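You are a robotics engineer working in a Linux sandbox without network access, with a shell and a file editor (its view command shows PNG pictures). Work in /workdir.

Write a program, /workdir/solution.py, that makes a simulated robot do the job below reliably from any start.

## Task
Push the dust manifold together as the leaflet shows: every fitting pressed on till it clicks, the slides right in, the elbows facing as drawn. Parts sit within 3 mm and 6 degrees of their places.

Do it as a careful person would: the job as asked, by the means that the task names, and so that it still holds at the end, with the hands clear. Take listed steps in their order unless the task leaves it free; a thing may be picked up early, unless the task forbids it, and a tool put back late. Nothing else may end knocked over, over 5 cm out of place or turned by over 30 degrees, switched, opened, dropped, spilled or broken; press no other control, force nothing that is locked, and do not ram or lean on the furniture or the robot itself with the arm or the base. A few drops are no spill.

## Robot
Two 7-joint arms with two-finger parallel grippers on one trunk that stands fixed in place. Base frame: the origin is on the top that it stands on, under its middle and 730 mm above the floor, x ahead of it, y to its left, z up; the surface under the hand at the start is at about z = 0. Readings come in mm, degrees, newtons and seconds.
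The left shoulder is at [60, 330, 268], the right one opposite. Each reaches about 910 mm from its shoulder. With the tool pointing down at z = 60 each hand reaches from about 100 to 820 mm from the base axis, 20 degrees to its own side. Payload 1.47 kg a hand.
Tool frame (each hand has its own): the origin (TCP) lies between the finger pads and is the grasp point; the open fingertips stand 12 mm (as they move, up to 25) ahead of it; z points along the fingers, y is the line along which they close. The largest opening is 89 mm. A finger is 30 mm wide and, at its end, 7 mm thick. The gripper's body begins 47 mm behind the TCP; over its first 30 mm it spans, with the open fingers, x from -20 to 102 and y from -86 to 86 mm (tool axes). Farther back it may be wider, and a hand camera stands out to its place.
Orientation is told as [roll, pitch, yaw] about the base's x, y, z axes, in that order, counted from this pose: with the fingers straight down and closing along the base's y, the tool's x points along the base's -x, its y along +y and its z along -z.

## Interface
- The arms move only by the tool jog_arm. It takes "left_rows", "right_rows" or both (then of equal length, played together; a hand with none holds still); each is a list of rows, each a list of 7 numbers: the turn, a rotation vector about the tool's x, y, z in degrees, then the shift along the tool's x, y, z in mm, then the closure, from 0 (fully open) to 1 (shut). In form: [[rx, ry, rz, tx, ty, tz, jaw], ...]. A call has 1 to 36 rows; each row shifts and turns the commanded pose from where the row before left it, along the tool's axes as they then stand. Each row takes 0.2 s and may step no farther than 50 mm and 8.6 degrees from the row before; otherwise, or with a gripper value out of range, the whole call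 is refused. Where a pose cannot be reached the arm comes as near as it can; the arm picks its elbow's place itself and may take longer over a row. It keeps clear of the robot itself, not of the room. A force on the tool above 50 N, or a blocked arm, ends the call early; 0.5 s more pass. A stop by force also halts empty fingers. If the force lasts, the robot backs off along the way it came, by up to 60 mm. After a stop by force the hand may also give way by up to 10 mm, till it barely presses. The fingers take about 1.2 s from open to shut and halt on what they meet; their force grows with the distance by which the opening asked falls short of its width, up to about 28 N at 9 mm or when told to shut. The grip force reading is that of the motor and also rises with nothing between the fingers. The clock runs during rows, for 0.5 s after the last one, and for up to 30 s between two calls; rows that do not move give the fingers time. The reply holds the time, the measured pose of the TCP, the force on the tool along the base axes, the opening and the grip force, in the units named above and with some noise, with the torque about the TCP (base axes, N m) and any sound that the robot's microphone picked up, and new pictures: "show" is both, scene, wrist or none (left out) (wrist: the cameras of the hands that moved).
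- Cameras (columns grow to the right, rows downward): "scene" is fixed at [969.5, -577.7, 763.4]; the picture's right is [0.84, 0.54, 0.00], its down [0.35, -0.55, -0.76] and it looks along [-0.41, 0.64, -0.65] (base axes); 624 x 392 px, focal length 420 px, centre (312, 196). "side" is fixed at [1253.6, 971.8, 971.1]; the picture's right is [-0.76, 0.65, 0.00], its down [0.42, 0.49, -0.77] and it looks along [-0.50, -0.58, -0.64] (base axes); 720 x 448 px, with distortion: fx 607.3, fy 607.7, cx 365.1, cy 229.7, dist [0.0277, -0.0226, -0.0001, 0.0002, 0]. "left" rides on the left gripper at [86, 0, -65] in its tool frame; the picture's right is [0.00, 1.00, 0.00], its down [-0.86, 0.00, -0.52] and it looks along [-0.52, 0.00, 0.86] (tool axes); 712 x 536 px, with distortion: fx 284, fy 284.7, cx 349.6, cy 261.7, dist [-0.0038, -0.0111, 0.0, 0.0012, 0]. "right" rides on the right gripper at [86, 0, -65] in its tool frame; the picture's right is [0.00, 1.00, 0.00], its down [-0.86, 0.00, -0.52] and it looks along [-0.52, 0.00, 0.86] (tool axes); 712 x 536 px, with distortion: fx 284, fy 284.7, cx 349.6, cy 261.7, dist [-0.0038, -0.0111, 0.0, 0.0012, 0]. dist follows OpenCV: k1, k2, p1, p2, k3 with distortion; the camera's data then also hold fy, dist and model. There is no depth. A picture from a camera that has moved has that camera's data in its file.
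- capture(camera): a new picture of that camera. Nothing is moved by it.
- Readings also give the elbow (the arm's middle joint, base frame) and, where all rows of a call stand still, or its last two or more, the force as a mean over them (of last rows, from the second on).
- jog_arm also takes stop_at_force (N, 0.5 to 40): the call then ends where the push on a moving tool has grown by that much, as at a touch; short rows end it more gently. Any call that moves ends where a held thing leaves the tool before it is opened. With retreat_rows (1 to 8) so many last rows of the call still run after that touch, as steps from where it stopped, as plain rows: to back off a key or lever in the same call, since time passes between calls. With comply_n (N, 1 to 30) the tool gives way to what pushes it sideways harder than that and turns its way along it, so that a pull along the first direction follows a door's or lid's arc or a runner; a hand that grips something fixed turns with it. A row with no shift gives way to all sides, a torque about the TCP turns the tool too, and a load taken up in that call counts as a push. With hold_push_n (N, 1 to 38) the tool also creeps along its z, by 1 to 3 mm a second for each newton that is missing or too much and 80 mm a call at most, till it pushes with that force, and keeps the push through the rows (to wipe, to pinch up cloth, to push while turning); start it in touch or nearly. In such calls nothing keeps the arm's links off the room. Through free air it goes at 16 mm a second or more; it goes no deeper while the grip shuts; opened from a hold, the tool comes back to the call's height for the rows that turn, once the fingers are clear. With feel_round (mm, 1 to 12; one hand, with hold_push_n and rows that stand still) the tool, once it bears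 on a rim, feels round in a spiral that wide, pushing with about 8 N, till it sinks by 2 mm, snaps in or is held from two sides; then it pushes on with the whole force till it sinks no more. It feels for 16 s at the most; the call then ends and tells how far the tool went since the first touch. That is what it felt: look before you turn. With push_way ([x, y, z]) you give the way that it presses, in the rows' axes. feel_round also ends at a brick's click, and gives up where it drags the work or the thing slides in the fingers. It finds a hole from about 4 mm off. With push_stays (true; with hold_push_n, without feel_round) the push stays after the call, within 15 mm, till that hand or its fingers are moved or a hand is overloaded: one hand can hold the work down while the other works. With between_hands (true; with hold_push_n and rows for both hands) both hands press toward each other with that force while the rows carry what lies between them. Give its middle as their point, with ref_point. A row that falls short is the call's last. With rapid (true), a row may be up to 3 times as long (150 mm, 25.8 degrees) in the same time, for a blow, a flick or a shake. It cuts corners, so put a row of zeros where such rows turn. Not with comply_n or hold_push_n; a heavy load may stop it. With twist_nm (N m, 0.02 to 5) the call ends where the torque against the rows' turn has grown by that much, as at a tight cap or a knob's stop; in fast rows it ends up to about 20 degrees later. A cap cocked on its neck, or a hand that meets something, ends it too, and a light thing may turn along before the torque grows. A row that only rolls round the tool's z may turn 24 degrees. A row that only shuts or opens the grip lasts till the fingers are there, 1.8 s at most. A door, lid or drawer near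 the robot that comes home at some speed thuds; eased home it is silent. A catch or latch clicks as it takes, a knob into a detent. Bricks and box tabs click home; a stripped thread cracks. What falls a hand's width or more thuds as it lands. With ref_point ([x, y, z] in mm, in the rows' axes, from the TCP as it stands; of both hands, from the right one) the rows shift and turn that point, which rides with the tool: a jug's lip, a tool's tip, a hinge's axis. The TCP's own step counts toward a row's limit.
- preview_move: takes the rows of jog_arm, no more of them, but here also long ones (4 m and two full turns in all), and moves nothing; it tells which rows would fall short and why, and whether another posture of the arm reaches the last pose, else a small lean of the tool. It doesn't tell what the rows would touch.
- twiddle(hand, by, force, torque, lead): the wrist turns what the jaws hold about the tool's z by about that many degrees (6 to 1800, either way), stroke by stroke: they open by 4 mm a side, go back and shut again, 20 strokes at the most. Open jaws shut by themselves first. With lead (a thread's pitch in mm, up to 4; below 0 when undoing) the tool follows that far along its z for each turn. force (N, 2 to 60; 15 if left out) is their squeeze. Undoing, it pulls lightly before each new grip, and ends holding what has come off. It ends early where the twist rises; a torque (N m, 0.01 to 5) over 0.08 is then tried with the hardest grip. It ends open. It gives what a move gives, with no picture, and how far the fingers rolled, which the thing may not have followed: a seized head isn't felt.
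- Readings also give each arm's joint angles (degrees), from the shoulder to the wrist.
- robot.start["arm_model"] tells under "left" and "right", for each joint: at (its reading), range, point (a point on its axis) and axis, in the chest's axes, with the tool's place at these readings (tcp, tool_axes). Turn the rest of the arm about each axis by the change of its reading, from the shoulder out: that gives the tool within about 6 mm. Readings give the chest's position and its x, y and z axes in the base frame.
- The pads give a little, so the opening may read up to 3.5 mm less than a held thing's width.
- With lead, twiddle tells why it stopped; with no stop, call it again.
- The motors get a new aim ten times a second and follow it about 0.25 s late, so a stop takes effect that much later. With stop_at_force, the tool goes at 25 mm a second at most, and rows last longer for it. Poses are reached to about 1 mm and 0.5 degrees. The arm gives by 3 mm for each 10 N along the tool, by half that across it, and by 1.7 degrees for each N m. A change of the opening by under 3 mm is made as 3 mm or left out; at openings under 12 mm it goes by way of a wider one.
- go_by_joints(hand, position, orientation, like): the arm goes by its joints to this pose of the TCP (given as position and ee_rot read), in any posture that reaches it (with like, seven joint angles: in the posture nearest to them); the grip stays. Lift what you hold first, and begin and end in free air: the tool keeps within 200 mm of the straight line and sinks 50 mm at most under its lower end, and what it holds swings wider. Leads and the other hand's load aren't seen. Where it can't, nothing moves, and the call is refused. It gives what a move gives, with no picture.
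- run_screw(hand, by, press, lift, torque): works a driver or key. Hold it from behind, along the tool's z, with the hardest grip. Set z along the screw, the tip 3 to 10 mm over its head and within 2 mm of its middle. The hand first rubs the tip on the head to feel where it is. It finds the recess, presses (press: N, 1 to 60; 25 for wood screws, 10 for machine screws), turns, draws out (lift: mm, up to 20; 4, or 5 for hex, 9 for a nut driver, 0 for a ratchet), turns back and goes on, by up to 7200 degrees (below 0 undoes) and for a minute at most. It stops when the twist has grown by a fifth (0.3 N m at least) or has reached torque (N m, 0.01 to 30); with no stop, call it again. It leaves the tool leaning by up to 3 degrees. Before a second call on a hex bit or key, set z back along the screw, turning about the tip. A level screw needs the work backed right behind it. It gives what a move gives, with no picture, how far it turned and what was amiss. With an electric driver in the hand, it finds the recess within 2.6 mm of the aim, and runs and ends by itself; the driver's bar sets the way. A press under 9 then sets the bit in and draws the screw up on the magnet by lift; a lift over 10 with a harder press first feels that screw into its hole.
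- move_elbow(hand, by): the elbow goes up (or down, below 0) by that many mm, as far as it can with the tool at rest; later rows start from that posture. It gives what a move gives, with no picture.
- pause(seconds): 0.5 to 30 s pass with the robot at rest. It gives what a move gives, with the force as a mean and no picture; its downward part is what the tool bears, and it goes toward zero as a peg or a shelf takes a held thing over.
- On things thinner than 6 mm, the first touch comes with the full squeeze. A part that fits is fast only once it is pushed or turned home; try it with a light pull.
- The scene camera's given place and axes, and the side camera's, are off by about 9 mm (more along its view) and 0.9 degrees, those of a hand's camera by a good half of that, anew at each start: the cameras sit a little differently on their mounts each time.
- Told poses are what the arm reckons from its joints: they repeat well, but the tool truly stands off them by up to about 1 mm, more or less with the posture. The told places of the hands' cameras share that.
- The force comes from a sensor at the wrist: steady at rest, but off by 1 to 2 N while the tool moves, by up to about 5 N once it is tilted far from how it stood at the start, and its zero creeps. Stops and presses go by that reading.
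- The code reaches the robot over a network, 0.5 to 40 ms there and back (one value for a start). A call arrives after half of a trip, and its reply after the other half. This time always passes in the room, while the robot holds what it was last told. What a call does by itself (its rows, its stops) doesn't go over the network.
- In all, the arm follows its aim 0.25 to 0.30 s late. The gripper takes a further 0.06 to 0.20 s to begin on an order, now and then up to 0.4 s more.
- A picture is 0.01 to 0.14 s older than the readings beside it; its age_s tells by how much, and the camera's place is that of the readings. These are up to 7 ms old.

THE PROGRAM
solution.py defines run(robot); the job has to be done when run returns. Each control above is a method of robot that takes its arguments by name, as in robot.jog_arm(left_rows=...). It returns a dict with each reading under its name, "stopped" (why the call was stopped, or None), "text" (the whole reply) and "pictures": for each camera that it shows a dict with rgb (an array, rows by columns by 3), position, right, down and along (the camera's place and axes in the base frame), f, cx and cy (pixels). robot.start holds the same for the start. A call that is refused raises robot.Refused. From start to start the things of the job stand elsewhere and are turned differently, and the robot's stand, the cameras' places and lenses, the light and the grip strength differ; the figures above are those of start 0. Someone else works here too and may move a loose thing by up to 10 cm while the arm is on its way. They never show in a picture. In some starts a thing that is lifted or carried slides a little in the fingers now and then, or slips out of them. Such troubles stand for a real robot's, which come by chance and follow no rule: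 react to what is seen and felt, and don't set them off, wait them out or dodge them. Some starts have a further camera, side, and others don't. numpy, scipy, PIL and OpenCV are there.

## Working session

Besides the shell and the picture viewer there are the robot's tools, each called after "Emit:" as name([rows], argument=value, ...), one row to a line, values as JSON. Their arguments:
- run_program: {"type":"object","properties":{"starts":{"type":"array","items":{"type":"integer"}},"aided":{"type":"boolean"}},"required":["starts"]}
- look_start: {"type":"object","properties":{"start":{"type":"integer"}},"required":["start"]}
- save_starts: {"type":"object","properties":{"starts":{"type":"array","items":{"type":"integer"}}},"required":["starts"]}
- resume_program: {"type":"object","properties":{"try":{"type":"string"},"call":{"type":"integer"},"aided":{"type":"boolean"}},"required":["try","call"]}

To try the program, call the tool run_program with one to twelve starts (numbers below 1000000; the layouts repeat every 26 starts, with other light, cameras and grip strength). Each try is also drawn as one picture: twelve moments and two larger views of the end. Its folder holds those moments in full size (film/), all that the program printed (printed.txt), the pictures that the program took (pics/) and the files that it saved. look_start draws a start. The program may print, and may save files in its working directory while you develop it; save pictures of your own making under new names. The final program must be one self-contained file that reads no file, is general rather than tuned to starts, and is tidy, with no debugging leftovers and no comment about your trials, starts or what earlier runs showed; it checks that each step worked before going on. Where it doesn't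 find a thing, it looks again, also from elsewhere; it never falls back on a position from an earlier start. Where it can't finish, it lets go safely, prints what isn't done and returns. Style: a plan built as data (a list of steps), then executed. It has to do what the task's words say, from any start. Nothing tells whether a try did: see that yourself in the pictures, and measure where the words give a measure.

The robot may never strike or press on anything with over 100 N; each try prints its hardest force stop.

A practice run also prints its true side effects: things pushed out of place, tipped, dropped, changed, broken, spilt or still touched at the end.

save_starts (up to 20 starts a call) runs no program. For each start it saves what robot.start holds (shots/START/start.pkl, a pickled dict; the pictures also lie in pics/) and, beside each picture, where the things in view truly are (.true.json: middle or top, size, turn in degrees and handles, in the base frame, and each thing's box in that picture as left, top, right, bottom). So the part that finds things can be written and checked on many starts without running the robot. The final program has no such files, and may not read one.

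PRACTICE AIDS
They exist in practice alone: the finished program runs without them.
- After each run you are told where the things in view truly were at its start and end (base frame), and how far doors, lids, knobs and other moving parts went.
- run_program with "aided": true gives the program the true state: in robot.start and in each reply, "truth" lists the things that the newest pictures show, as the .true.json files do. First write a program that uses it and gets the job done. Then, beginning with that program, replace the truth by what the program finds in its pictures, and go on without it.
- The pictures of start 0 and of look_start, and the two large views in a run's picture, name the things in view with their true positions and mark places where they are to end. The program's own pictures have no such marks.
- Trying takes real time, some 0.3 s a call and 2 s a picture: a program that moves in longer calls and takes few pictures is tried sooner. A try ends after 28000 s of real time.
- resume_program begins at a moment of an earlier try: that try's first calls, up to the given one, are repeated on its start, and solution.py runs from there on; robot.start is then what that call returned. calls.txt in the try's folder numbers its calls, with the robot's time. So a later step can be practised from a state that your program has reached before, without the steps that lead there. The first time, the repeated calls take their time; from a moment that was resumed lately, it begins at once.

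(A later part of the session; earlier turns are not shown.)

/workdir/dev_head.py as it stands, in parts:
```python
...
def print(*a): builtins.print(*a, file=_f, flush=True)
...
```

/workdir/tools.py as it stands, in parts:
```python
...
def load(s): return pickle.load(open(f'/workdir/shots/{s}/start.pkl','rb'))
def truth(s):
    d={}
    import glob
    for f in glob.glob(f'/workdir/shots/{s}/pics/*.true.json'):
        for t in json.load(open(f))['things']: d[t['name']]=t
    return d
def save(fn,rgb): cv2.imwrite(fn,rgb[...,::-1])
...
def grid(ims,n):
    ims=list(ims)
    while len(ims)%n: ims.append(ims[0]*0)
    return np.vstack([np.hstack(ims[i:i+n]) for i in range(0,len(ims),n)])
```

```bash
cd /workdir && cat src/e_arm.py src/f_vision.py src/g_find.py
```

```text
# ---------------------------------------------------------------- moving the arms

class Halt(Exception):
    """What was under way cannot go on as planned."""


class Rig:
    """The robot, its latest readings and what it has to keep clear of."""

    def __init__(self, robot):
        self.robot, self.reading, self.clicks = robot, robot.start, 0
        self.obstacles = None
        self.arms = [Arm(self, "left"), Arm(self, "right")]

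    def call(self, control, **arguments):
        try:
            self.reading = getattr(self.robot, control)(**arguments)
        except self.robot.Refused as refusal:
            raise Halt(f"{control} was refused: {refusal}") from None
        self.clicks += any(sound in str(self.reading.get("heard")) for sound in ("snap", "click"))
        return self.reading["stopped"]


class Arm:
    MARGIN = 22.0

    def __init__(self, rig, side):
        self.rig, self.side = rig, side
        chest = pose(rig.reading["chest position"], np.transpose(rig.reading["chest axes"]))
        self.linkage = Linkage(rig.reading["arm_model"][side], chest)
        self.aim, self.jaw = self.tool, 0.0
        self.load = np.zeros((0, 4))
        self.mount = np.eye(4)
        outward = np.sign(self.linkage.shoulder[1])
        spot = self.linkage.shoulder * [1, 1, 0] + 330 * level(50 * outward) + 400 * Z
        self.rest = pose(spot, turn((180 + 50 * outward) * Z) @ TOOL_DOWN)

    def read(self, name):
        return np.array(self.rig.reading[f"{self.side}_{name}"], float)

    @property
    def tool(self):
        return pose(self.read("position"), Rotation.from_euler("xyz", self.read("ee_rot"), True).as_matrix() @ TOOL_DOWN)

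    @property
    def posture(self):
        return self.read("joint angles")

    @property
    def opening(self):
        return float(np.clip(self.read("opening"), 0, WIDEST))

    @property
    def other(self):
        return next(arm for arm in self.rig.arms if arm is not self)

    def hand_balls(self):
        return np.vstack([rough_gripper_balls(self.opening), self.load])

    def balls(self, posture=None):
        tool, links = self.linkage.balls(self.posture if posture is None else posture)
        return np.vstack([self.linkage.column, links, carry_balls(tool, self.hand_balls())])

    def clearance(self, postures, hand=None, others=None):
        """The least gap in each posture between the arm, with these balls in its hand, and everything else."""
        tools, links = self.linkage.balls(postures)
        hand = carry_balls(tools, np.zeros((0, 4)) if hand is None else hand)
        moving = np.concatenate([links, hand], 1)
        fixed = np.vstack([mast_balls(), self.other.linkage.column if others is None else others])
        gaps = [self.rig.obstacles.gap(moving), gap_between(moving, fixed)]
        gaps.append(gap_between(np.concatenate([links[:, -5:], hand], 1), self.linkage.column))
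        if hand.size:
            apart = np.linalg.norm(hand[:, :, None, :3] - links[:, None, 9:17, :3], axis=-1)
            gaps.append((apart - hand[:, :, None, 3] - links[:, None, 9:17, 3]).min((1, 2)))
        return np.min(gaps, 0)

    def postures_for(self, targets, hand=None, others=None, least=4.0, tries=6):
        """For each target the least strained clear posture and its cost, which is infinite if there is none."""
        guesses = self.linkage.guesses(targets, tries)
        guesses[:, 0, :6] = self.posture[:6]
        postures, reached = self.linkage.solve(np.repeat(targets, tries, 0), guesses.reshape(-1, 7))
        costs = np.full(len(postures), np.inf)
        if reached.any():
            gaps = self.clearance(postures[reached], hand, others)
            costs[reached] = np.where(gaps < least, np.inf, self.linkage.strain(postures[reached]) - gaps / 30 + 1)
        costs = (costs + self.travel(postures, self.posture) / 250).reshape(-1, tries)
        best = np.arange(len(targets)), costs.argmin(1)
        return postures.reshape(-1, tries, 7)[best], costs[best]

    @staticmethod
    def travel(a, b):
        return np.linalg.norm((a - b) * [1, 1, .8, .8, .5, .5, .3], axis=-1)

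    def way_to(self, goal):
        """A short chain of postures from here to the goal whose straight joins are all clear."""
        start, hand, others = self.posture, self.hand_balls(), self.other.balls()
        ends = np.stack([start, goal])
        end_gaps = self.clearance(ends, hand, others)

        def clear(postures):
            wanted = (end_gaps - 2 + .8 * self.travel(postures[:, None], ends)).min(1)
            return self.clearance(postures, hand, others) > np.minimum(wanted, self.MARGIN)

        def joined(a, b):
            steps = a + (b - a) * np.linspace(0, 1, 3 + int(self.travel(a, b) / 1.5))[1:-1, None]
            return clear(steps[::5]).all() and clear(steps).all()

        if joined(start, goal):
            return [goal]
        chance = np.random.default_rng(0)
        for count, scatter in ((150, 12), (400, 30)):
            nodes = start + (goal - start) * np.clip(chance.uniform(-.3, 1.3, (count, 1)), 0, 1)
            nodes += (chance.normal(0, scatter, (count, 7)) - [0, scatter, 0, 0, 0, 0, 0]) * chance.uniform(.3, 1.3, (count, 1))
            nodes = np.clip(nodes, *self.linkage.limits)
            nodes = np.vstack([ends, nodes[clear(nodes) & (nodes[:, 1] > -60)]])
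            lengths, checked = self.travel(nodes[:, None], nodes) + 12, set()
            for _ in range(count):
                before = dijkstra(lengths, indices=1, return_predecessors=True)[1]
                chain = [0]
                while before[chain[-1]] >= 0:
                    chain.append(before[chain[-1]])
                for a, b in zip(chain, chain[1:]):
                    if (a, b) not in checked and not joined(nodes[a], nodes[b]):
                        lengths[a, b] = lengths[b, a] = 0
                        break
                    checked.add((a, b))
                else:
                    if len(chain) > 1:
                        return list(nodes[chain[1:]])
        raise Halt(f"the {self.side} arm finds no clear way")

    def hops(self, start, end):
        """A straight join cut into pieces over which the tool stays near its chord."""
        places = self.linkage.forward(np.linspace(start, end, 13))[0][:, :3, 3]
        bulge = np.linalg.norm(places - np.linspace(places[0], places[-1], 13), axis=1).max()
        if bulge < 130 and places[:, 2].min() > places[[0, -1], 2].min() - 30:
            return [end]
        return self.hops(start, (start + end) / 2) + self.hops((start + end) / 2, end)

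    def go(self, target, posture=None):
        """Goes through free air to a pose of the tool."""
        if posture is None:
            (posture,), (cost,) = self.postures_for(target[None], self.hand_balls(), self.other.balls(), tries=16)
            if cost == np.inf:
                raise Halt(f"the {self.side} arm has no posture for its goal")
        if abs(posture - self.posture).max() < .3:
            return
        way = [self.posture] + self.way_to(posture)
        hops = [hop for start, end in zip(way, way[1:]) for hop in self.hops(start, end)]
        for hop in hops:
            tool = target if hop is hops[-1] else self.linkage.forward(hop)[0]
            angles = Rotation.from_matrix(tool[:3, :3] @ TOOL_DOWN).as_euler("xyz", True)
            stopped = self.rig.call("go_by_joints", hand=self.side, position=tool[:3, 3].tolist(),
                                    orientation=angles.tolist(), like=hop.tolist())
            self.aim = self.tool if stopped else tool
            if np.linalg.norm(self.tool[:3, 3] - tool[:3, 3]) > 8:
                raise Halt(f"the {self.side} arm fell short: {stopped}")

    def park(self):
        if np.linalg.norm(self.tool[:3, 3] - self.rest[:3, 3]) > 10:
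            self.go(self.rest)

    def jog(self, rows, **options):
        return self.rig.call("jog_arm", **{f"{self.side}_rows": [[*map(float, row), self.jaw] for row in rows]}, **options)

    def move(self, target, step=14.0, **options):
        """Goes straight to a pose of the tool; tells why it stopped early, if it did."""
        change = inverse(self.aim) @ target
        rotvec, shift = rotvec_of(change[:3, :3]), change[:3, 3]
        count = int(np.clip(np.ceil(max(np.linalg.norm(shift) / step, np.linalg.norm(rotvec) / 5)), 1, 36))
        rows = [[*rotvec / count, *turn(-rotvec * i / count) @ shift / count] for i in range(count)]
        stopped = self.jog(rows, **options)
        self.aim = self.tool if stopped or "comply_n" in options else target
        return stopped

    def open_to(self, opening):
        jaw = 1 - float(np.clip(opening, 0, WIDEST)) / WIDEST
        if jaw != self.jaw:
            self.jaw = jaw
            self.jog([np.zeros(6)])

    def press(self, way, force, **options):
        """Pushes along a direction with the tool otherwise at rest."""
        stopped = self.jog(np.zeros((5, 6)), hold_push_n=force, push_way=(self.tool[:3, :3].T @ way).tolist(), **options)
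        self.aim = self.tool
        return stopped

    def look(self):
        return View(self.rig.robot.capture(camera=self.side)["pictures"][self.side], self)

    def look_at(self, target, directions, distance):
        """Takes a picture of a point along one of the directions, the first if it can; None if it can take none."""
        gaze = HAND_CAMERA[:3, :3] @ unit([0, -.3, 1])
        rolls = np.arange(0, 360, 30)[:, None]
        rotations = np.vstack([turn(rolls * unit(d)) @ swing(gaze, unit(d)) for d in directions])
        tools = pose(target - rotations @ (distance * gaze + HAND_CAMERA[:3, 3]), rotations)
        postures, costs = self.postures_for(tools, self.hand_balls(), self.other.balls(), least=self.MARGIN, tries=4)
        costs += np.arange(len(tools)) // len(rolls) * .4 + self.travel(postures, self.posture) / 120
        for i in np.argsort(costs)[:3]:
            if costs[i] < np.inf:
                try:
                    self.go(tools[i], postures[i])
                except Halt:
                    continue
                return self.look()
        return None


# ---------------------------------------------------------------- pictures

class View:
    """A picture, the camera that took it and how much of it the robot covered."""
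    BORDER, HEADINGS = 80, 8

    def __init__(self, picture, camera, robot_balls):
        self.picture, self.camera, self.robot_balls = picture, camera, robot_balls
        axes = np.transpose([picture["right"], picture["down"], picture["along"]])
        self.told = pose(picture["position"], Rotation.from_matrix(axes).as_matrix())
        self.focal = np.array([picture["f"], picture.get("fy", picture["f"])], float)
        self.centre = np.array([picture["cx"], picture["cy"]], float)
        self.size = np.array(picture["rgb"].shape[1::-1])
        self.lens = [float(k) for k in picture.get("dist", np.zeros(5))]
        self.image = cv2.GaussianBlur(np.sqrt(picture["rgb"].astype(np.float32) / 255), (0, 0), .7)
        self.covered_for, self.covered, self.cue_maps = None, None, {}

    @property
    def pose(self):
        return self.told @ self.camera.mount

    @property
    def eye(self):
        return self.pose[:3, 3]

    def local(self, points):
        return carry(inverse(self.pose), points)

    def pixels(self, local):
        """Where points in the camera's frame appear; those behind it land far outside the picture."""
        depth = np.maximum(local[..., 2], 1e-3)
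        x, y = np.clip(local[..., 0] / depth, -50, 50), np.clip(local[..., 1] / depth, -50, 50)
        k1, k2, p1, p2, k3 = self.lens
        square = np.minimum(x * x + y * y, 1.3 * float(np.sum((self.size / 2 / self.focal) ** 2)))
        grown = 1 + square * (k1 + square * (k2 + square * k3)) + 2 * np.clip(p1 * y + p2 * x, -.1, .1)
        return np.stack([x * grown + p2 * square, y * grown + p1 * square], -1) * self.focal + self.centre

    def project(self, points):
        return self.pixels(self.local(points))

    def scale_at(self, point):
        """Pixels to a mm."""
        return self.focal[0] / max(self.local(point)[2], 30)

    @property
    def cover(self):
        """For each pixel, the depth at which the robot blocks it."""
        if self.covered_for is not self.camera.mount:
            self.covered_for, self.covered = self.camera.mount, np.full(self.size[::-1], np.inf, np.float32)
            local, radii = self.local(self.robot_balls[:, :3]), self.robot_balls[:, 3]
            pixels, depths = self.pixels(local), local[:, 2]
            for i in np.argsort(-depths):
                if depths[i] > 1.5 * radii[i] and abs(pixels[i]).max() < 2000:
                    radius = self.focal[0] * radii[i] * np.linalg.norm(local[i]) / depths[i] ** 2
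                    cv2.circle(self.covered, np.round(pixels[i]).astype(int).tolist(), int(radius) + 3, depths[i], -1)
        return self.covered

    def sees(self, points, things=()):
        """Which of the points are in the picture and hidden neither by the robot nor by the things."""
        local, eye = self.local(points), self.eye
        pixels = self.pixels(local)
        seen = np.all((pixels > 4) & (pixels < self.size - 5), axis=1) & (local[:, 2] > 20)
        seen[seen] = self.cover[tuple(pixels[seen, ::-1].astype(int).T)] > local[seen, 2]
        rays = unit(points - eye)
        for thing in things:
            off = thing.middle - eye
            near = seen & (off @ off - (rays @ off) ** 2 < thing.shape.radius ** 2)
            if near.any():
                back = inverse(thing.pose)
                seen[near] = ~thing.shape.hides(carry(back, points[near]), carry(back, eye))
        return seen

    @cached_property
    def paints(self):
        """For each paint and pixel, from 0 to 255, how well the two agree."""
        red, green, blue = cv2.split(np.log(cv2.GaussianBlur(self.picture["rgb"], (0, 0), .8).astype(np.float32) + 8))
        measures = (red - green, .04), (green - blue, .04), ((red + green + blue) / 3, .2)
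        return np.stack([(255 * np.prod([np.clip(.5 + np.minimum(value - low, high - value) / (2 * softness), 0, 1)
                                         for (value, softness), (low, high) in zip(measures, ranges)], 0)).astype(np.uint8)
                         for ranges in PAINTS.values()])

    @cached_property
    def edges(self):
        """For each heading and pixel, from 0 to 255, how clearly an edge runs that way."""
        dx, dy = (cv2.Sobel(self.image, cv2.CV_32F, *order, scale=1 / 8) for order in ((1, 0), (0, 1)))
        xx, yy, xy = (cv2.GaussianBlur(cv2.transform(a * b, np.ones((1, 3))), (0, 0), .8)
                      for a, b in ((dx, dx), (dy, dy), (dx, dy)))
        energy = xx + yy
        energy += .016 ** 2 + .3 * cv2.GaussianBlur(energy, (0, 0), 2.5)
        angles = 2 * np.pi * np.arange(self.HEADINGS) / self.HEADINGS
        return np.stack([(255 * np.maximum((yy - xx) * float(np.cos(a)) - 2 * xy * float(np.sin(a)), 0) / energy).astype(np.uint8)
                         for a in angles])

    def cues(self, slack):
        """Half-size maps of the evidence for each heading of edge within so many pixels, and for each paint."""
        if slack not in self.cue_maps:
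            disc = cv2.getStructuringElement(cv2.MORPH_ELLIPSE, (2 * slack + 1, 2 * slack + 1))
            edges = np.stack([cv2.GaussianBlur(cv2.dilate(edge, disc)[::2, ::2].astype(np.float32), (0, 0), .3 * slack)
                              for edge in self.edges])
            edges -= cv2.GaussianBlur(edges.mean(0), (0, 0), 1.5 * slack)
            maps = np.vstack([edges / 2, self.paints[:, ::2, ::2] * np.float32(.4) - 60]) * np.isinf(self.cover[::2, ::2])
            self.cue_maps[slack] = np.pad(maps.astype(np.int8), [(0, 0)] + 2 * [(self.BORDER, self.BORDER)])
        return self.cue_maps[slack]

    def nearest_edges(self, pixels, normals, width):
        """How far along each normal the likeliest edge lies, and how far it can be trusted."""
        offsets = np.arange(-np.ceil(2.5 * width + 1), np.ceil(2.5 * width + 1) + .1, .5)
        lines = (pixels[:, None] + offsets[:, None] * normals[:, None]).astype(np.float32)
        along = normals[:, None, ::-1].astype(np.float32) * np.float32([1.2, -1.2])
        left, right = (cv2.remap(self.image, lines + aside, None, cv2.INTER_LINEAR, borderMode=cv2.BORDER_REPLICATE)
                       for aside in (along, -along))
        middle = (left + right) / 2
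        slope = np.linalg.norm(middle[:, 2:] - middle[:, :-2], axis=2)
        skew = np.linalg.norm((left - right)[:, 2:-2], axis=2) / 2.4
        before, peak, after, offsets = slope[:, :-2], slope[:, 1:-1], slope[:, 2:], offsets[2:-2]
        trust = (peak >= before) * (peak > after) * peak ** 2 / (peak ** 2 + .018 ** 2 + 6 * skew ** 2)
        trust = trust * np.exp(-.5 * (offsets / width) ** 2)
        best = np.arange(len(pixels)), trust.argmax(1)
        bend = np.minimum(before[best] - 2 * peak[best] + after[best], -1e-9)
        return offsets[best[1]] + np.clip(.25 * (before[best] - after[best]) / bend, -.5, .5), trust[best]

    def measure(self, thing, others, slack, count):
        """For the thing's visible edge points: where they are, how a shift moves them, the misses and the trust."""
        points, tangents = thing.shape.edges(carry(inverse(thing.pose), self.eye), count)
        points, tangents = carry(thing.pose, points), tangents @ thing.pose[:3, :3].T
        seen = self.sees(points, others)
        points, tangents = points[seen], tangents[seen]
        if not len(points):
            return points, points, np.zeros(0), np.zeros(0)
        pixels, *nudged = self.project(points + np.vstack([np.zeros(3), np.eye(3)])[:, None] * .01)
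        rates = np.stack(nudged - pixels, 1) / .01
        normals = unit(np.einsum("ni,nij->nj", tangents, rates))[:, ::-1] * [1, -1]
        width = float(np.clip(slack * self.scale_at(points.mean(0)), .9, 14))
        misses, trust = self.nearest_edges(pixels, normals, width)
        return points, np.einsum("nij,nj->ni", rates, normals) / width, misses / width, trust


def twist(about, change):
    """A small shift and a turn about a point."""
    return shifted(turned_about(about, change[3:]), change[:3])


def refine(things, views, slacks, others=(), count=400, calibrate=False, stiffness=None):
    """Moves the things, and with calibrate the cameras on their mounts, until their edges meet those in the views."""
    cameras = list({view.camera: 0 for view in views}) if calibrate else []
    block = {owner: slice(6 * i, 6 * i + 6) for i, owner in enumerate(things + cameras)}
    damping = np.zeros((6 * len(block), 6 * len(block)))
    for thing in things:
        damping[block[thing], block[thing]] = np.diag(thing.stiffness) if stiffness is None else stiffness
    for camera in cameras:
        damping[block[camera], block[camera]] = np.diag([.05] * 3 + [3] * 3)
    for slack in slacks:
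        rates, misses, trusts = [], [], []
        for thing, view in product(things, views):
            points, pulls, miss, trust = view.measure(thing, [t for t in others if t is not thing], slack, count)
            rate = np.zeros((len(points), len(damping)))
            rate[:, block[thing]] = np.hstack([pulls, np.radians(np.cross(points - thing.middle, pulls))])
            if calibrate:
                axes = view.pose[:3, :3]
                rate[:, block[view.camera]] = -np.hstack([pulls @ axes, np.radians(np.cross(points - view.eye, pulls)) @ axes])
            rates.append(rate), misses.append(miss), trusts.append(trust)
        rates, misses, trusts = np.vstack(rates), np.concatenate(misses), np.concatenate(trusts)
        change = np.zeros(len(damping))
        for _ in range(5):
            weighted = rates.T * trusts / (1 + (misses - rates @ change) ** 2 / .6) ** 2
            change = np.linalg.solve(weighted @ rates + damping, weighted @ misses)
        for thing in things:
            thing.pose = twist(thing.middle, change[block[thing]]) @ thing.pose
        for camera in cameras:
            camera.mount = camera.mount @ twist(np.zeros(3), change[block[camera]])


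def support(thing, views, others=(), slack=.5):
    """From 0 to 1, how well the views bear out a thing's edges and paint; what cannot be seen earns little."""
    others = [other for other in others if other is not thing]
    edges, paints = [np.full(25, .25)], [np.full(5, .5)]
    for view in views:
        edges.append(view.measure(thing, others, slack, 300)[3])
        points, paint = thing.shape.skin(carry(inverse(thing.pose), view.eye), 80)
        points = carry(thing.pose, points)
        seen = view.sees(points, others)
        columns, rows = np.round(view.project(points[seen])).astype(int).T
        paints.append(view.paints[paint[seen], rows, columns] / 255)
    return np.concatenate(edges).mean() * np.sqrt(np.concatenate(paints).mean())


def scan(shape, poses, shifts, views, slack):
    """Shifts each pose to where the shape's sketch suits the views best; gives the poses and their scores."""
    scores = np.zeros((len(poses), len(shifts)), np.float32)
    for view in views:
        maps = view.cues(int(np.clip(round(slack * view.scale_at(carry(poses, shape.middle).mean(0))), 1, 8)))
        height, width = maps.shape[1:]
        for start in range(0, len(poses), 250):
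            frames = inverse(view.pose) @ poses[start:start + 250]
            edges, tangents, skin, paints = shape.sketch(unit(inverse(frames)[:, :3, 3] - shape.middle))
            pixels = view.pixels(carry(frames, np.hstack([edges, skin])))
            ahead = view.pixels(carry(frames, edges + tangents)) - pixels[:, :edges.shape[1]]
            headings = np.round(azimuth_of(ahead) * view.HEADINGS / 180).astype(int) % view.HEADINGS
            spots = np.clip(pixels / 2 + view.BORDER + .5, view.BORDER / 2, np.subtract((width, height), view.BORDER / 2 + 1))
            spots = spots.astype(int) @ (1, width) + np.hstack([headings, paints + view.HEADINGS]) * height * width
            middles = carry(frames, shape.middle)[:, None]
            moves = (view.pixels(middles + shifts @ view.pose[:3, :3]) - view.pixels(middles)) / 2
            moves = np.round(np.clip(moves, -view.BORDER / 2, view.BORDER / 2)).astype(int) @ (1, width)
            cells = spots.astype(np.int32)[..., None] + moves.astype(np.int32)[:, None]
            scores[start:start + 250] += maps.ravel().take(cells).sum(1, dtype=np.int16)
    return shifted(poses, shifts[scores.argmax(1)]), scores.max(1) / (shape.SKETCH_EDGES + shape.SKETCH_SKIN) / len(views)


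def distinct(shape, poses, scores, count, apart):
    """The best poses that differ from each other by so many mm."""
    corners = carry(poses, shape.middle + .6 * (shape.high - shape.low) * np.vstack([np.eye(3), -np.eye(3)]))
    scores, chosen = scores.copy(), []
    while len(chosen) < count and np.isfinite(scores.max()):
        chosen.append(scores.argmax())
        scores[np.linalg.norm(corners - corners[chosen[-1]], axis=2).mean(1) < apart] = -np.inf
    return chosen


# ---------------------------------------------------------------- finding things

def grid(xs, ys, zs=(0,)):
    return np.array(list(product(xs, ys, zs)), float)


def yawed(rotations, step, span=360):
    """Each of the rotations, turned about the vertical in steps."""
    return (turn(np.arange(0, span, step)[:, None] * Z)[:, None] @ np.asarray(rotations)).reshape(-1, 3, 3)


def resting(shape, rotations, spots):
    """Poses in which the shape, turned each way, has its middle over each spot and its lowest point on it."""
    places = -rotations @ shape.middle
    places[:, 2] = -(rotations[:, 2] @ shape.hull.T).min(1)
    return pose(places + spots[:, None], rotations).reshape(-1, 4, 4)


def best_fits(thing, poses, views, others, slacks):
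    """Copies of the thing fitted from each of the poses, with their support, the best first."""
    fits = []
    for start in poses:
        fit = replace(thing, pose=start)
        refine([fit], views, slacks, others, count=200)
        fits.append((support(fit, views, others, slacks[-1]), fit))
    return sorted(fits, key=lambda pair: -pair[0])


def fits_of_large(thing, rotations, centre, reach, views, others, count=6):
    """The likeliest poses of a large thing within reach of a point on the bench."""
    steps = np.arange(-reach // 60, reach // 60 + 1) * 60
    spots = grid(steps, steps)
    spots = spots[np.linalg.norm(spots, axis=1) < reach] + centre * (X + Y)
    shifts = grid(np.arange(-25, 26, 10), np.arange(-25, 26, 10))
    poses, scores = scan(thing.shape, resting(thing.shape, rotations, spots), shifts, views, 9)
    return best_fits(thing, poses[distinct(thing.shape, poses, scores, count, 25)], views, others, (12, 8, 6, 4, 3))
```

```bash
cd /workdir && cat dev.py dev_head.py e6.py t7.py tools.py
```

```text
from tools import *
import time, glob, os
for _f in sorted(glob.glob('/workdir/src/*.py')): exec(compile(open(_f).read(),_f,'exec'))
np.set_printoptions(precision=2,suppress=True,linewidth=200)
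class Cam:
    def __init__(s): s.mount=np.eye(4)
def links_of(S): return {h:Linkage(S['arm_model'][h],pose(S['chest position'],np.transpose(S['chest axes']))) for h in('left','right')}
def robot_balls(K,r):
    out=[mast_balls()]
    for h,k in K.items():
        T,B=k.balls(np.array(r[h+'_joint angles'])); T=pose(r[h+'_position'],Rotation.from_euler('xyz',r[h+'_ee_rot'],True).as_matrix()@TOOL_DOWN)
        out+=[k.column,B,carry_balls(T,gripper_balls(np.clip(r[h+'_opening'],0,89)))]
    return np.vstack(out)
def overlay(things,v,at=None,half=None,size=500,gamma=.8,others=(),r=1):
    if at is None: c0=v.size/2; k=size/v.size[0]; sz=(size,int(size*.753))
    else: c0=v.project(at); k=size/(2*half*v.scale_at(at)); sz=(size,size)
    o=np.array(sz)/2
    im=cv2.warpAffine(v.picture['rgb'],np.array([[k,0,o[0]-k*c0[0]],[0,k,o[1]-k*c0[1]]]),sz,flags=cv2.INTER_CUBIC)
    im=(255*(im/255.)**gamma).astype(np.uint8)
    for t in things:
        if t.pose is None: continue
        P=carry(t.pose,t.shape.edges(carry(inverse(t.pose),v.eye),3000)[0]); P=P[v.sees(P,[x for x in others if x is not t])]
        for u in (v.project(P)-c0)*k+o: cv2.circle(im,tuple(np.round(u).astype(int).tolist()),r,(0,255,0),-1)
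    return im
import builtins, pickle, time
_f = open("log.txt", "w")
def print(*a): builtins.print(*a, file=_f, flush=True)
np.set_printoptions(precision=1, suppress=True, linewidth=200)
_call = Rig.call
def _logged(self, control, **k):
    t0 = self.reading['t']
    try:
        r = _call(self, control, **k)
    except Halt as e:
        print('   REFUSED', control, e); raise
    R = self.reading; side = k.get('hand') or ('left' if 'left_rows' in k else 'right')
    extra = [l for l in R['text'].split('\n') if not l.startswith(('left_', 'right_', 'chest', 't:', 'left joints', 'right joints'))]
    rows = k.get(side + '_rows')
    print('     %6.1f' % R['t'], control[:3], side[0], R[side + '_position'], 'F', R[side + '_wrist_force'], 'w', R[side + '_opening'], {a: b for a, b in k.items() if a in ('stop_at_force', 'hold_push_n', 'feel_round', 'comply_n')} or '',
          ('dq %.0f' % abs(np.array(k['like']) - R[side + '_joint angles']).max() + ' q ' + str(np.round(R[side + '_joint angles']).astype(int))) if 'like' in k else '', r or '', *extra)
    return r
Rig.call = _logged
LOG=[]; TRUTH={}; TAG=['high']
def keep(rig,cam,r):
    for t in r.get('truth',[]): TRUTH[t['name']]=t
    LOG.append(dict(pic=r['pictures'][cam],side=cam,tag=TAG[0],truth=r.get('truth'),reading={k:v for k,v in rig.reading.items() if k not in('pictures','arm_model','truth')}))
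    return 1
Arm.look=lambda s: keep(s.rig,s.side,s.rig.robot.capture(camera=s.side))
def run(robot):
  try: go(robot)
  finally: pickle.dump(({k:v for k,v in robot.start.items() if k!='pictures'},LOG,TRUTH),open('log.pkl','wb'))
def go(robot):
    t0=time.time(); rig=Rig(robot); L,R=rig.arms
    for t in robot.start['truth']: TRUTH[t['name']]=t
    g=np.array(list(product(np.arange(-200,1100,20.),np.arange(-1100,1100,20.),[270.])))
    g=g[np.hypot(g[:,0]-60,abs(g[:,1])-330)>190]; rig.obstacles=Obstacles(g)
    for a in rig.arms:
        up=335-a.tool[2,3]
        if up>0: a.move(shifted(a.aim,up*Z),30)
    R.park()
    for arm,spots in ((L,[(340,400,0),(600,420,170),(560,110,190)]),(R,[(340,-200,0),(600,-330,190),(560,-50,160)])):
        for x,y,yaw in spots:
            arm.go(pose([x,y,380],turn(yaw*Z)@TOOL_DOWN)); arm.look()
        arm.park()
    TAG[0]='scene'; keep(rig,'scene',robot.capture(camera='scene'))
    lf=TRUTH['manifold leaflet']; half=np.array([220,110 if lf['tilt']<30 else 170,0])
    pts=np.array(list(product(np.arange(-half[0],half[0]+1,10.),np.arange(-half[1],half[1]+1,10.),np.arange(0,271,30.))))
    pts=carry(pose([*lf['centre'][:2],0],turn(lf['yaw']*Z)),pts)
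    g[:,2]=85; rig.obstacles=Obstacles(np.vstack([g,pts]))
    ch=np.array(TRUTH['dust manifold chamber']['centre'])
    for arm,name in ((R,'blast gate board'),(L,'pipe fitting board')):
        TAG[0]=name; c=np.array(TRUTH[name]['centre'])
        front=azimuth_of(np.array([*lf['centre'][:2],0])-ch)+180
        for k in range(4):
            d=[level(TRUTH[name]['yaw']+90*k+e)*np.tan(np.radians(t))-Z for t,e in ((28,0),(28,25),(28,-25),(15,0),(3,0))]
            if not arm.look_at(c,d,330): print('no view',name,k)
        TAG[0]='chamber'
        for k in (60,-60):
            d=[level(front+k+e)*np.tan(np.radians(t))-Z for t,e in ((25,0),(25,40),(25,-40),(45,0),(45,-60),(45,60))]
            if not arm.look_at(ch,d,260): print('no view chamber',k)
        arm.park()
    print('real',time.time()-t0)
from dev import *
import sys
ch=Thing('c',chamber_shape()); lf=Thing('l',leaflet_shape()); bd=Thing('b',board_shape())
ims=[]
for s in sorted(map(int,os.listdir('shots')))[int(sys.argv[1])::2]:
    S=load(s); T=truth(s); K=links_of(S); V=[View(S['pictures']['scene'],Cam(),robot_balls(K,S))]; t=time.time()
    f=fits_of_large(ch,yawed([np.eye(3)],6),np.array([450,80,0]),450,V,[]); c=f[0][1]; tc=T['dust manifold chamber']
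    msg='%4d ch %.2f %.2f'%(s,f[0][0],max([0]+[a for a,b in f if np.abs(b.pose-c.pose)[:3].max()>10 or b.pose[:3,0]@c.pose[:3,0]<.9])),(c.middle-tc['centre'])[:2].round(),round((azimuth_of(c.pose[:3,0])-tc['yaw']+180)%360-180)
    f=fits_of_large(lf,yawed([np.eye(3),turn(-110.5*X)],5),c.middle,420,V,[c]); l=f[0][1]; tl=T.get('manifold leaflet')
    msg+='lf %.2f %.2f'%(f[0][0],max([0]+[a for a,b in f if np.abs(b.pose-l.pose)[:3].max()>20])),(l.middle-tl['centre'])[:2].round() if tl else l.middle.round(),round(azimuth_of(l.pose[:3,0])),l.pose[2,2].round(1)
    f=fits_of_large(bd,yawed([np.eye(3)],6,180),c.middle,520,V,[c,l],10); bs=[]
    for a,b in f:
        if all(np.linalg.norm(b.middle-x.middle)>240 for x in bs) and len(bs)<3: bs.append(b); msg+=('b %.2f'%a,)
    print(*msg,'%.1fs'%(time.time()-t),flush=True); ims.append(overlay([c,l]+bs[:2],V[0],size=400,r=0)[24:-24])
save(f'v/s{sys.argv[1]}.png',grid(ims,5))
import pickle, json, numpy as np, cv2
def load(s): return pickle.load(open(f'/workdir/shots/{s}/start.pkl','rb'))
def truth(s):
    d={}
    import glob
    for f in glob.glob(f'/workdir/shots/{s}/pics/*.true.json'):
        for t in json.load(open(f))['things']: d[t['name']]=t
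    return d
def save(fn,rgb): cv2.imwrite(fn,rgb[...,::-1])
def proj(c,P):
    P=np.asarray(P,float)-c['position']; x=P@c['right']/(P@c['along']); y=P@c['down']/(P@c['along'])
    k=c.get('dist',[0]*5); r=x*x+y*y; g=1+k[0]*r+k[1]*r*r
    return np.stack([c['cx']+c['f']*(x*g+2*k[2]*x*y+k[3]*(r+2*x*x)),c['cy']+c.get('fy',c['f'])*(y*g+k[2]*(r+2*y*y)+2*k[3]*x*y)],-1)
def crop(c,P,half,size,gamma=1,img=None):
    u=proj(c,P); k=size/(2*half)
    M=np.array([[k,0,size/2-k*u[0]],[0,k,size/2-k*u[1]]])
    im=cv2.warpAffine(c['rgb'] if img is None else img,M,(size,size),flags=cv2.INTER_CUBIC)
    return (255*(im/255.)**gamma).astype(np.uint8)
def grid(ims,n):
    ims=list(ims)
    while len(ims)%n: ims.append(ims[0]*0)
    return np.vstack([np.hstack(ims[i:i+n]) for i in range(0,len(ims),n)])
```

View /workdir/start0/pics/000_scene.png

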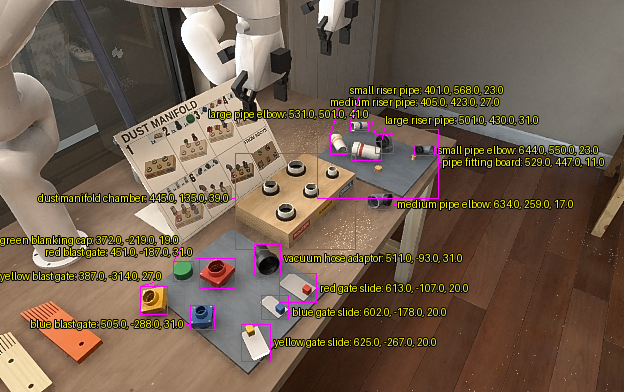

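View /workdir/start0/pics/000_right.png

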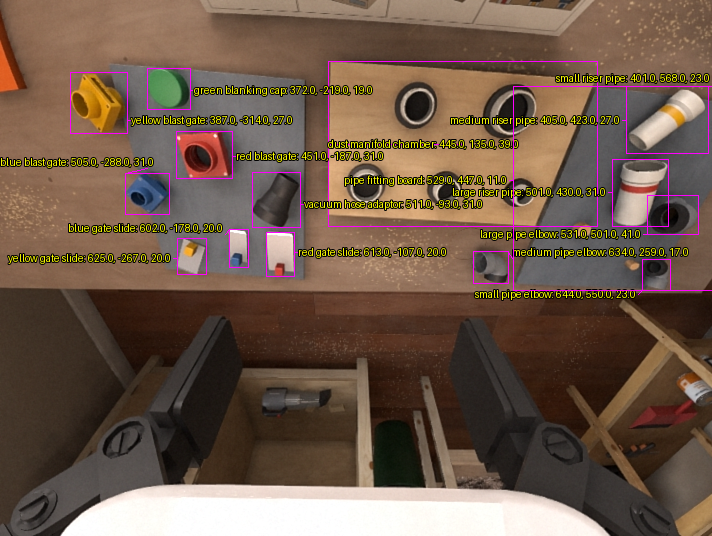

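```bash
cd /workdir && python3 -c "
from tools import *
T=truth(0)
for k in list(T)[:3]+['large pipe elbow','manifold leaflet','red gate slide']: print(T.get(k))
print()
for s in range(26):
    T=truth(s); c=T['dust manifold chamber']; l=T.get('manifold leaflet'); S=load(s)
    a=np.radians(c['yaw']); R=np.array([[np.cos(a),np.sin(a)],[-np.sin(a),np.cos(a)]])
    f=lambda n:(np.round(T[n]['centre'][:2]).astype(int).tolist(),round(T[n]['yaw'])) if n in T else None
    print(s,'ch',f('dust manifold chamber'),'lf',f('manifold leaflet'),l and l['tilt'],'gb',f('blast gate board'),'pb',f('pipe fitting board'),'side' in S['pictures'])
"

```

```text
{'name': 'dust manifold chamber', 'centre': [445.0, 135.0, 39.0], 'size': [300.0, 180.0, 77.0], 'yaw': 87.0, 'tilt': 0, 'foot_top_z': [0.0, 77.0], 'box': [1, 134, 270, 278]}
{'name': 'red gate slide', 'centre': [613.0, -107.0, 20.0], 'size': [44.0, 74.0, 22.0], 'yaw': 85.0, 'tilt': 0, 'foot_top_z': [9.0, 31.0], 'box': [43, 279, 84, 319]}
{'name': 'yellow gate slide', 'centre': [625.0, -267.0, 20.0], 'size': [36.0, 66.0, 22.0], 'yaw': -118.0, 'tilt': 0, 'foot_top_z': [9.0, 31.0], 'box': [-25, 283, 3, 314]}
{'name': 'large pipe elbow', 'centre': [531.0, 501.0, 41.0], 'size': [58.0, 47.0, 64.0], 'yaw': 88.0, 'tilt': 0, 'foot_top_z': [9.0, 73.0], 'box': [386, 244, 424, 286]}
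None
{'name': 'red gate slide', 'centre': [613.0, -107.0, 20.0], 'size': [44.0, 74.0, 22.0], 'yaw': 85.0, 'tilt': 0, 'foot_top_z': [9.0, 31.0], 'box': [43, 279, 84, 319]}

0 ch ([445, 135], 87) lf None None gb None pb ([529, 447], 88) True
1 ch ([479, 283], 85) lf None None gb ([550, -25], 90) pb None True
2 ch ([392, -125], 91) lf None None gb None pb ([448, 192], 89) True
3 ch ([423, -30], 90) lf ([163, -18], 91) 0 gb None pb None True
4 ch ([496, 270], 91) lf None None gb None pb ([550, 585], 90) True
5 ch ([465, 136], 87) lf None None gb None pb ([500, 435], 90) True
6 ch ([438, 20], 175) lf None None gb ([450, -332], 98) pb None True
7 ch ([514, 253], -166) lf None None gb ([498, -80], 83) pb None True
8 ch ([442, -23], 85) lf None None gb None pb ([448, 299], 90) True
9 ch ([409, 51], 48) lf ([206, 208], 59) 111 gb None pb None True
10 ch ([460, 130], 90) lf ([214, 60], 90) 0 gb None pb None True
11 ch ([541, 286], 173) lf ([252, 298], 92) 0 gb None pb None True
12 ch ([447, -10], -2) lf None None gb None pb ([453, 268], 99) True
13 ch ([548, 292], 22) lf ([252, 300], 87) 0 gb None pb None True
14 ch ([410, -20], 90) lf None None gb None pb ([456, 290], 86) True
15 ch ([460, 130], 90) lf ([218, 97], 89) 0 gb None pb None True
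16 ch ([507, 94], -3) lf ([215, 130], 90) 0 gb None pb None True
17 ch ([420, -21], 90) lf ([174, -1], 86) 0 gb None pb None True
18 ch ([486, 277], -94) lf None None gb ([541, -36], 94) pb None True
19 ch ([495, 269], 92) lf None None gb ([550, -25], 90) pb None True
20 ch ([540, 270], 92) lf ([253, 294], 89) 0 gb None pb None True
21 ch ([503, 278], 92) lf ([252, 243], 95) 0 gb None pb None True
22 ch ([427, -20], 96) lf None None gb ([447, -375], 88) pb None True
23 ch ([436, -2], 118) lf ([209, 212], 50) 0 gb None pb None True
24 ch ([416, -46], 132) lf ([263, -303], 133) 0 gb None pb None True
25 ch ([496, 156], -8) lf None None gb ([502, -179], 87) pb None True
```

```bash
cd /workdir && export OMP_NUM_THREADS=1 OPENBLAS_NUM_THREADS=1 && python3 -c "
from tools import *
ims=[cv2.resize(load(s)['pictures']['scene']['rgb'],(390,245),interpolation=cv2.INTER_AREA) for s in range(26)]
for i,m in enumerate(ims): cv2.putText(m,str(i),(5,20),0,.7,(0,255,0),2)
save('v/a.png',grid(ims,5))
"
```

```text
(no output)
```

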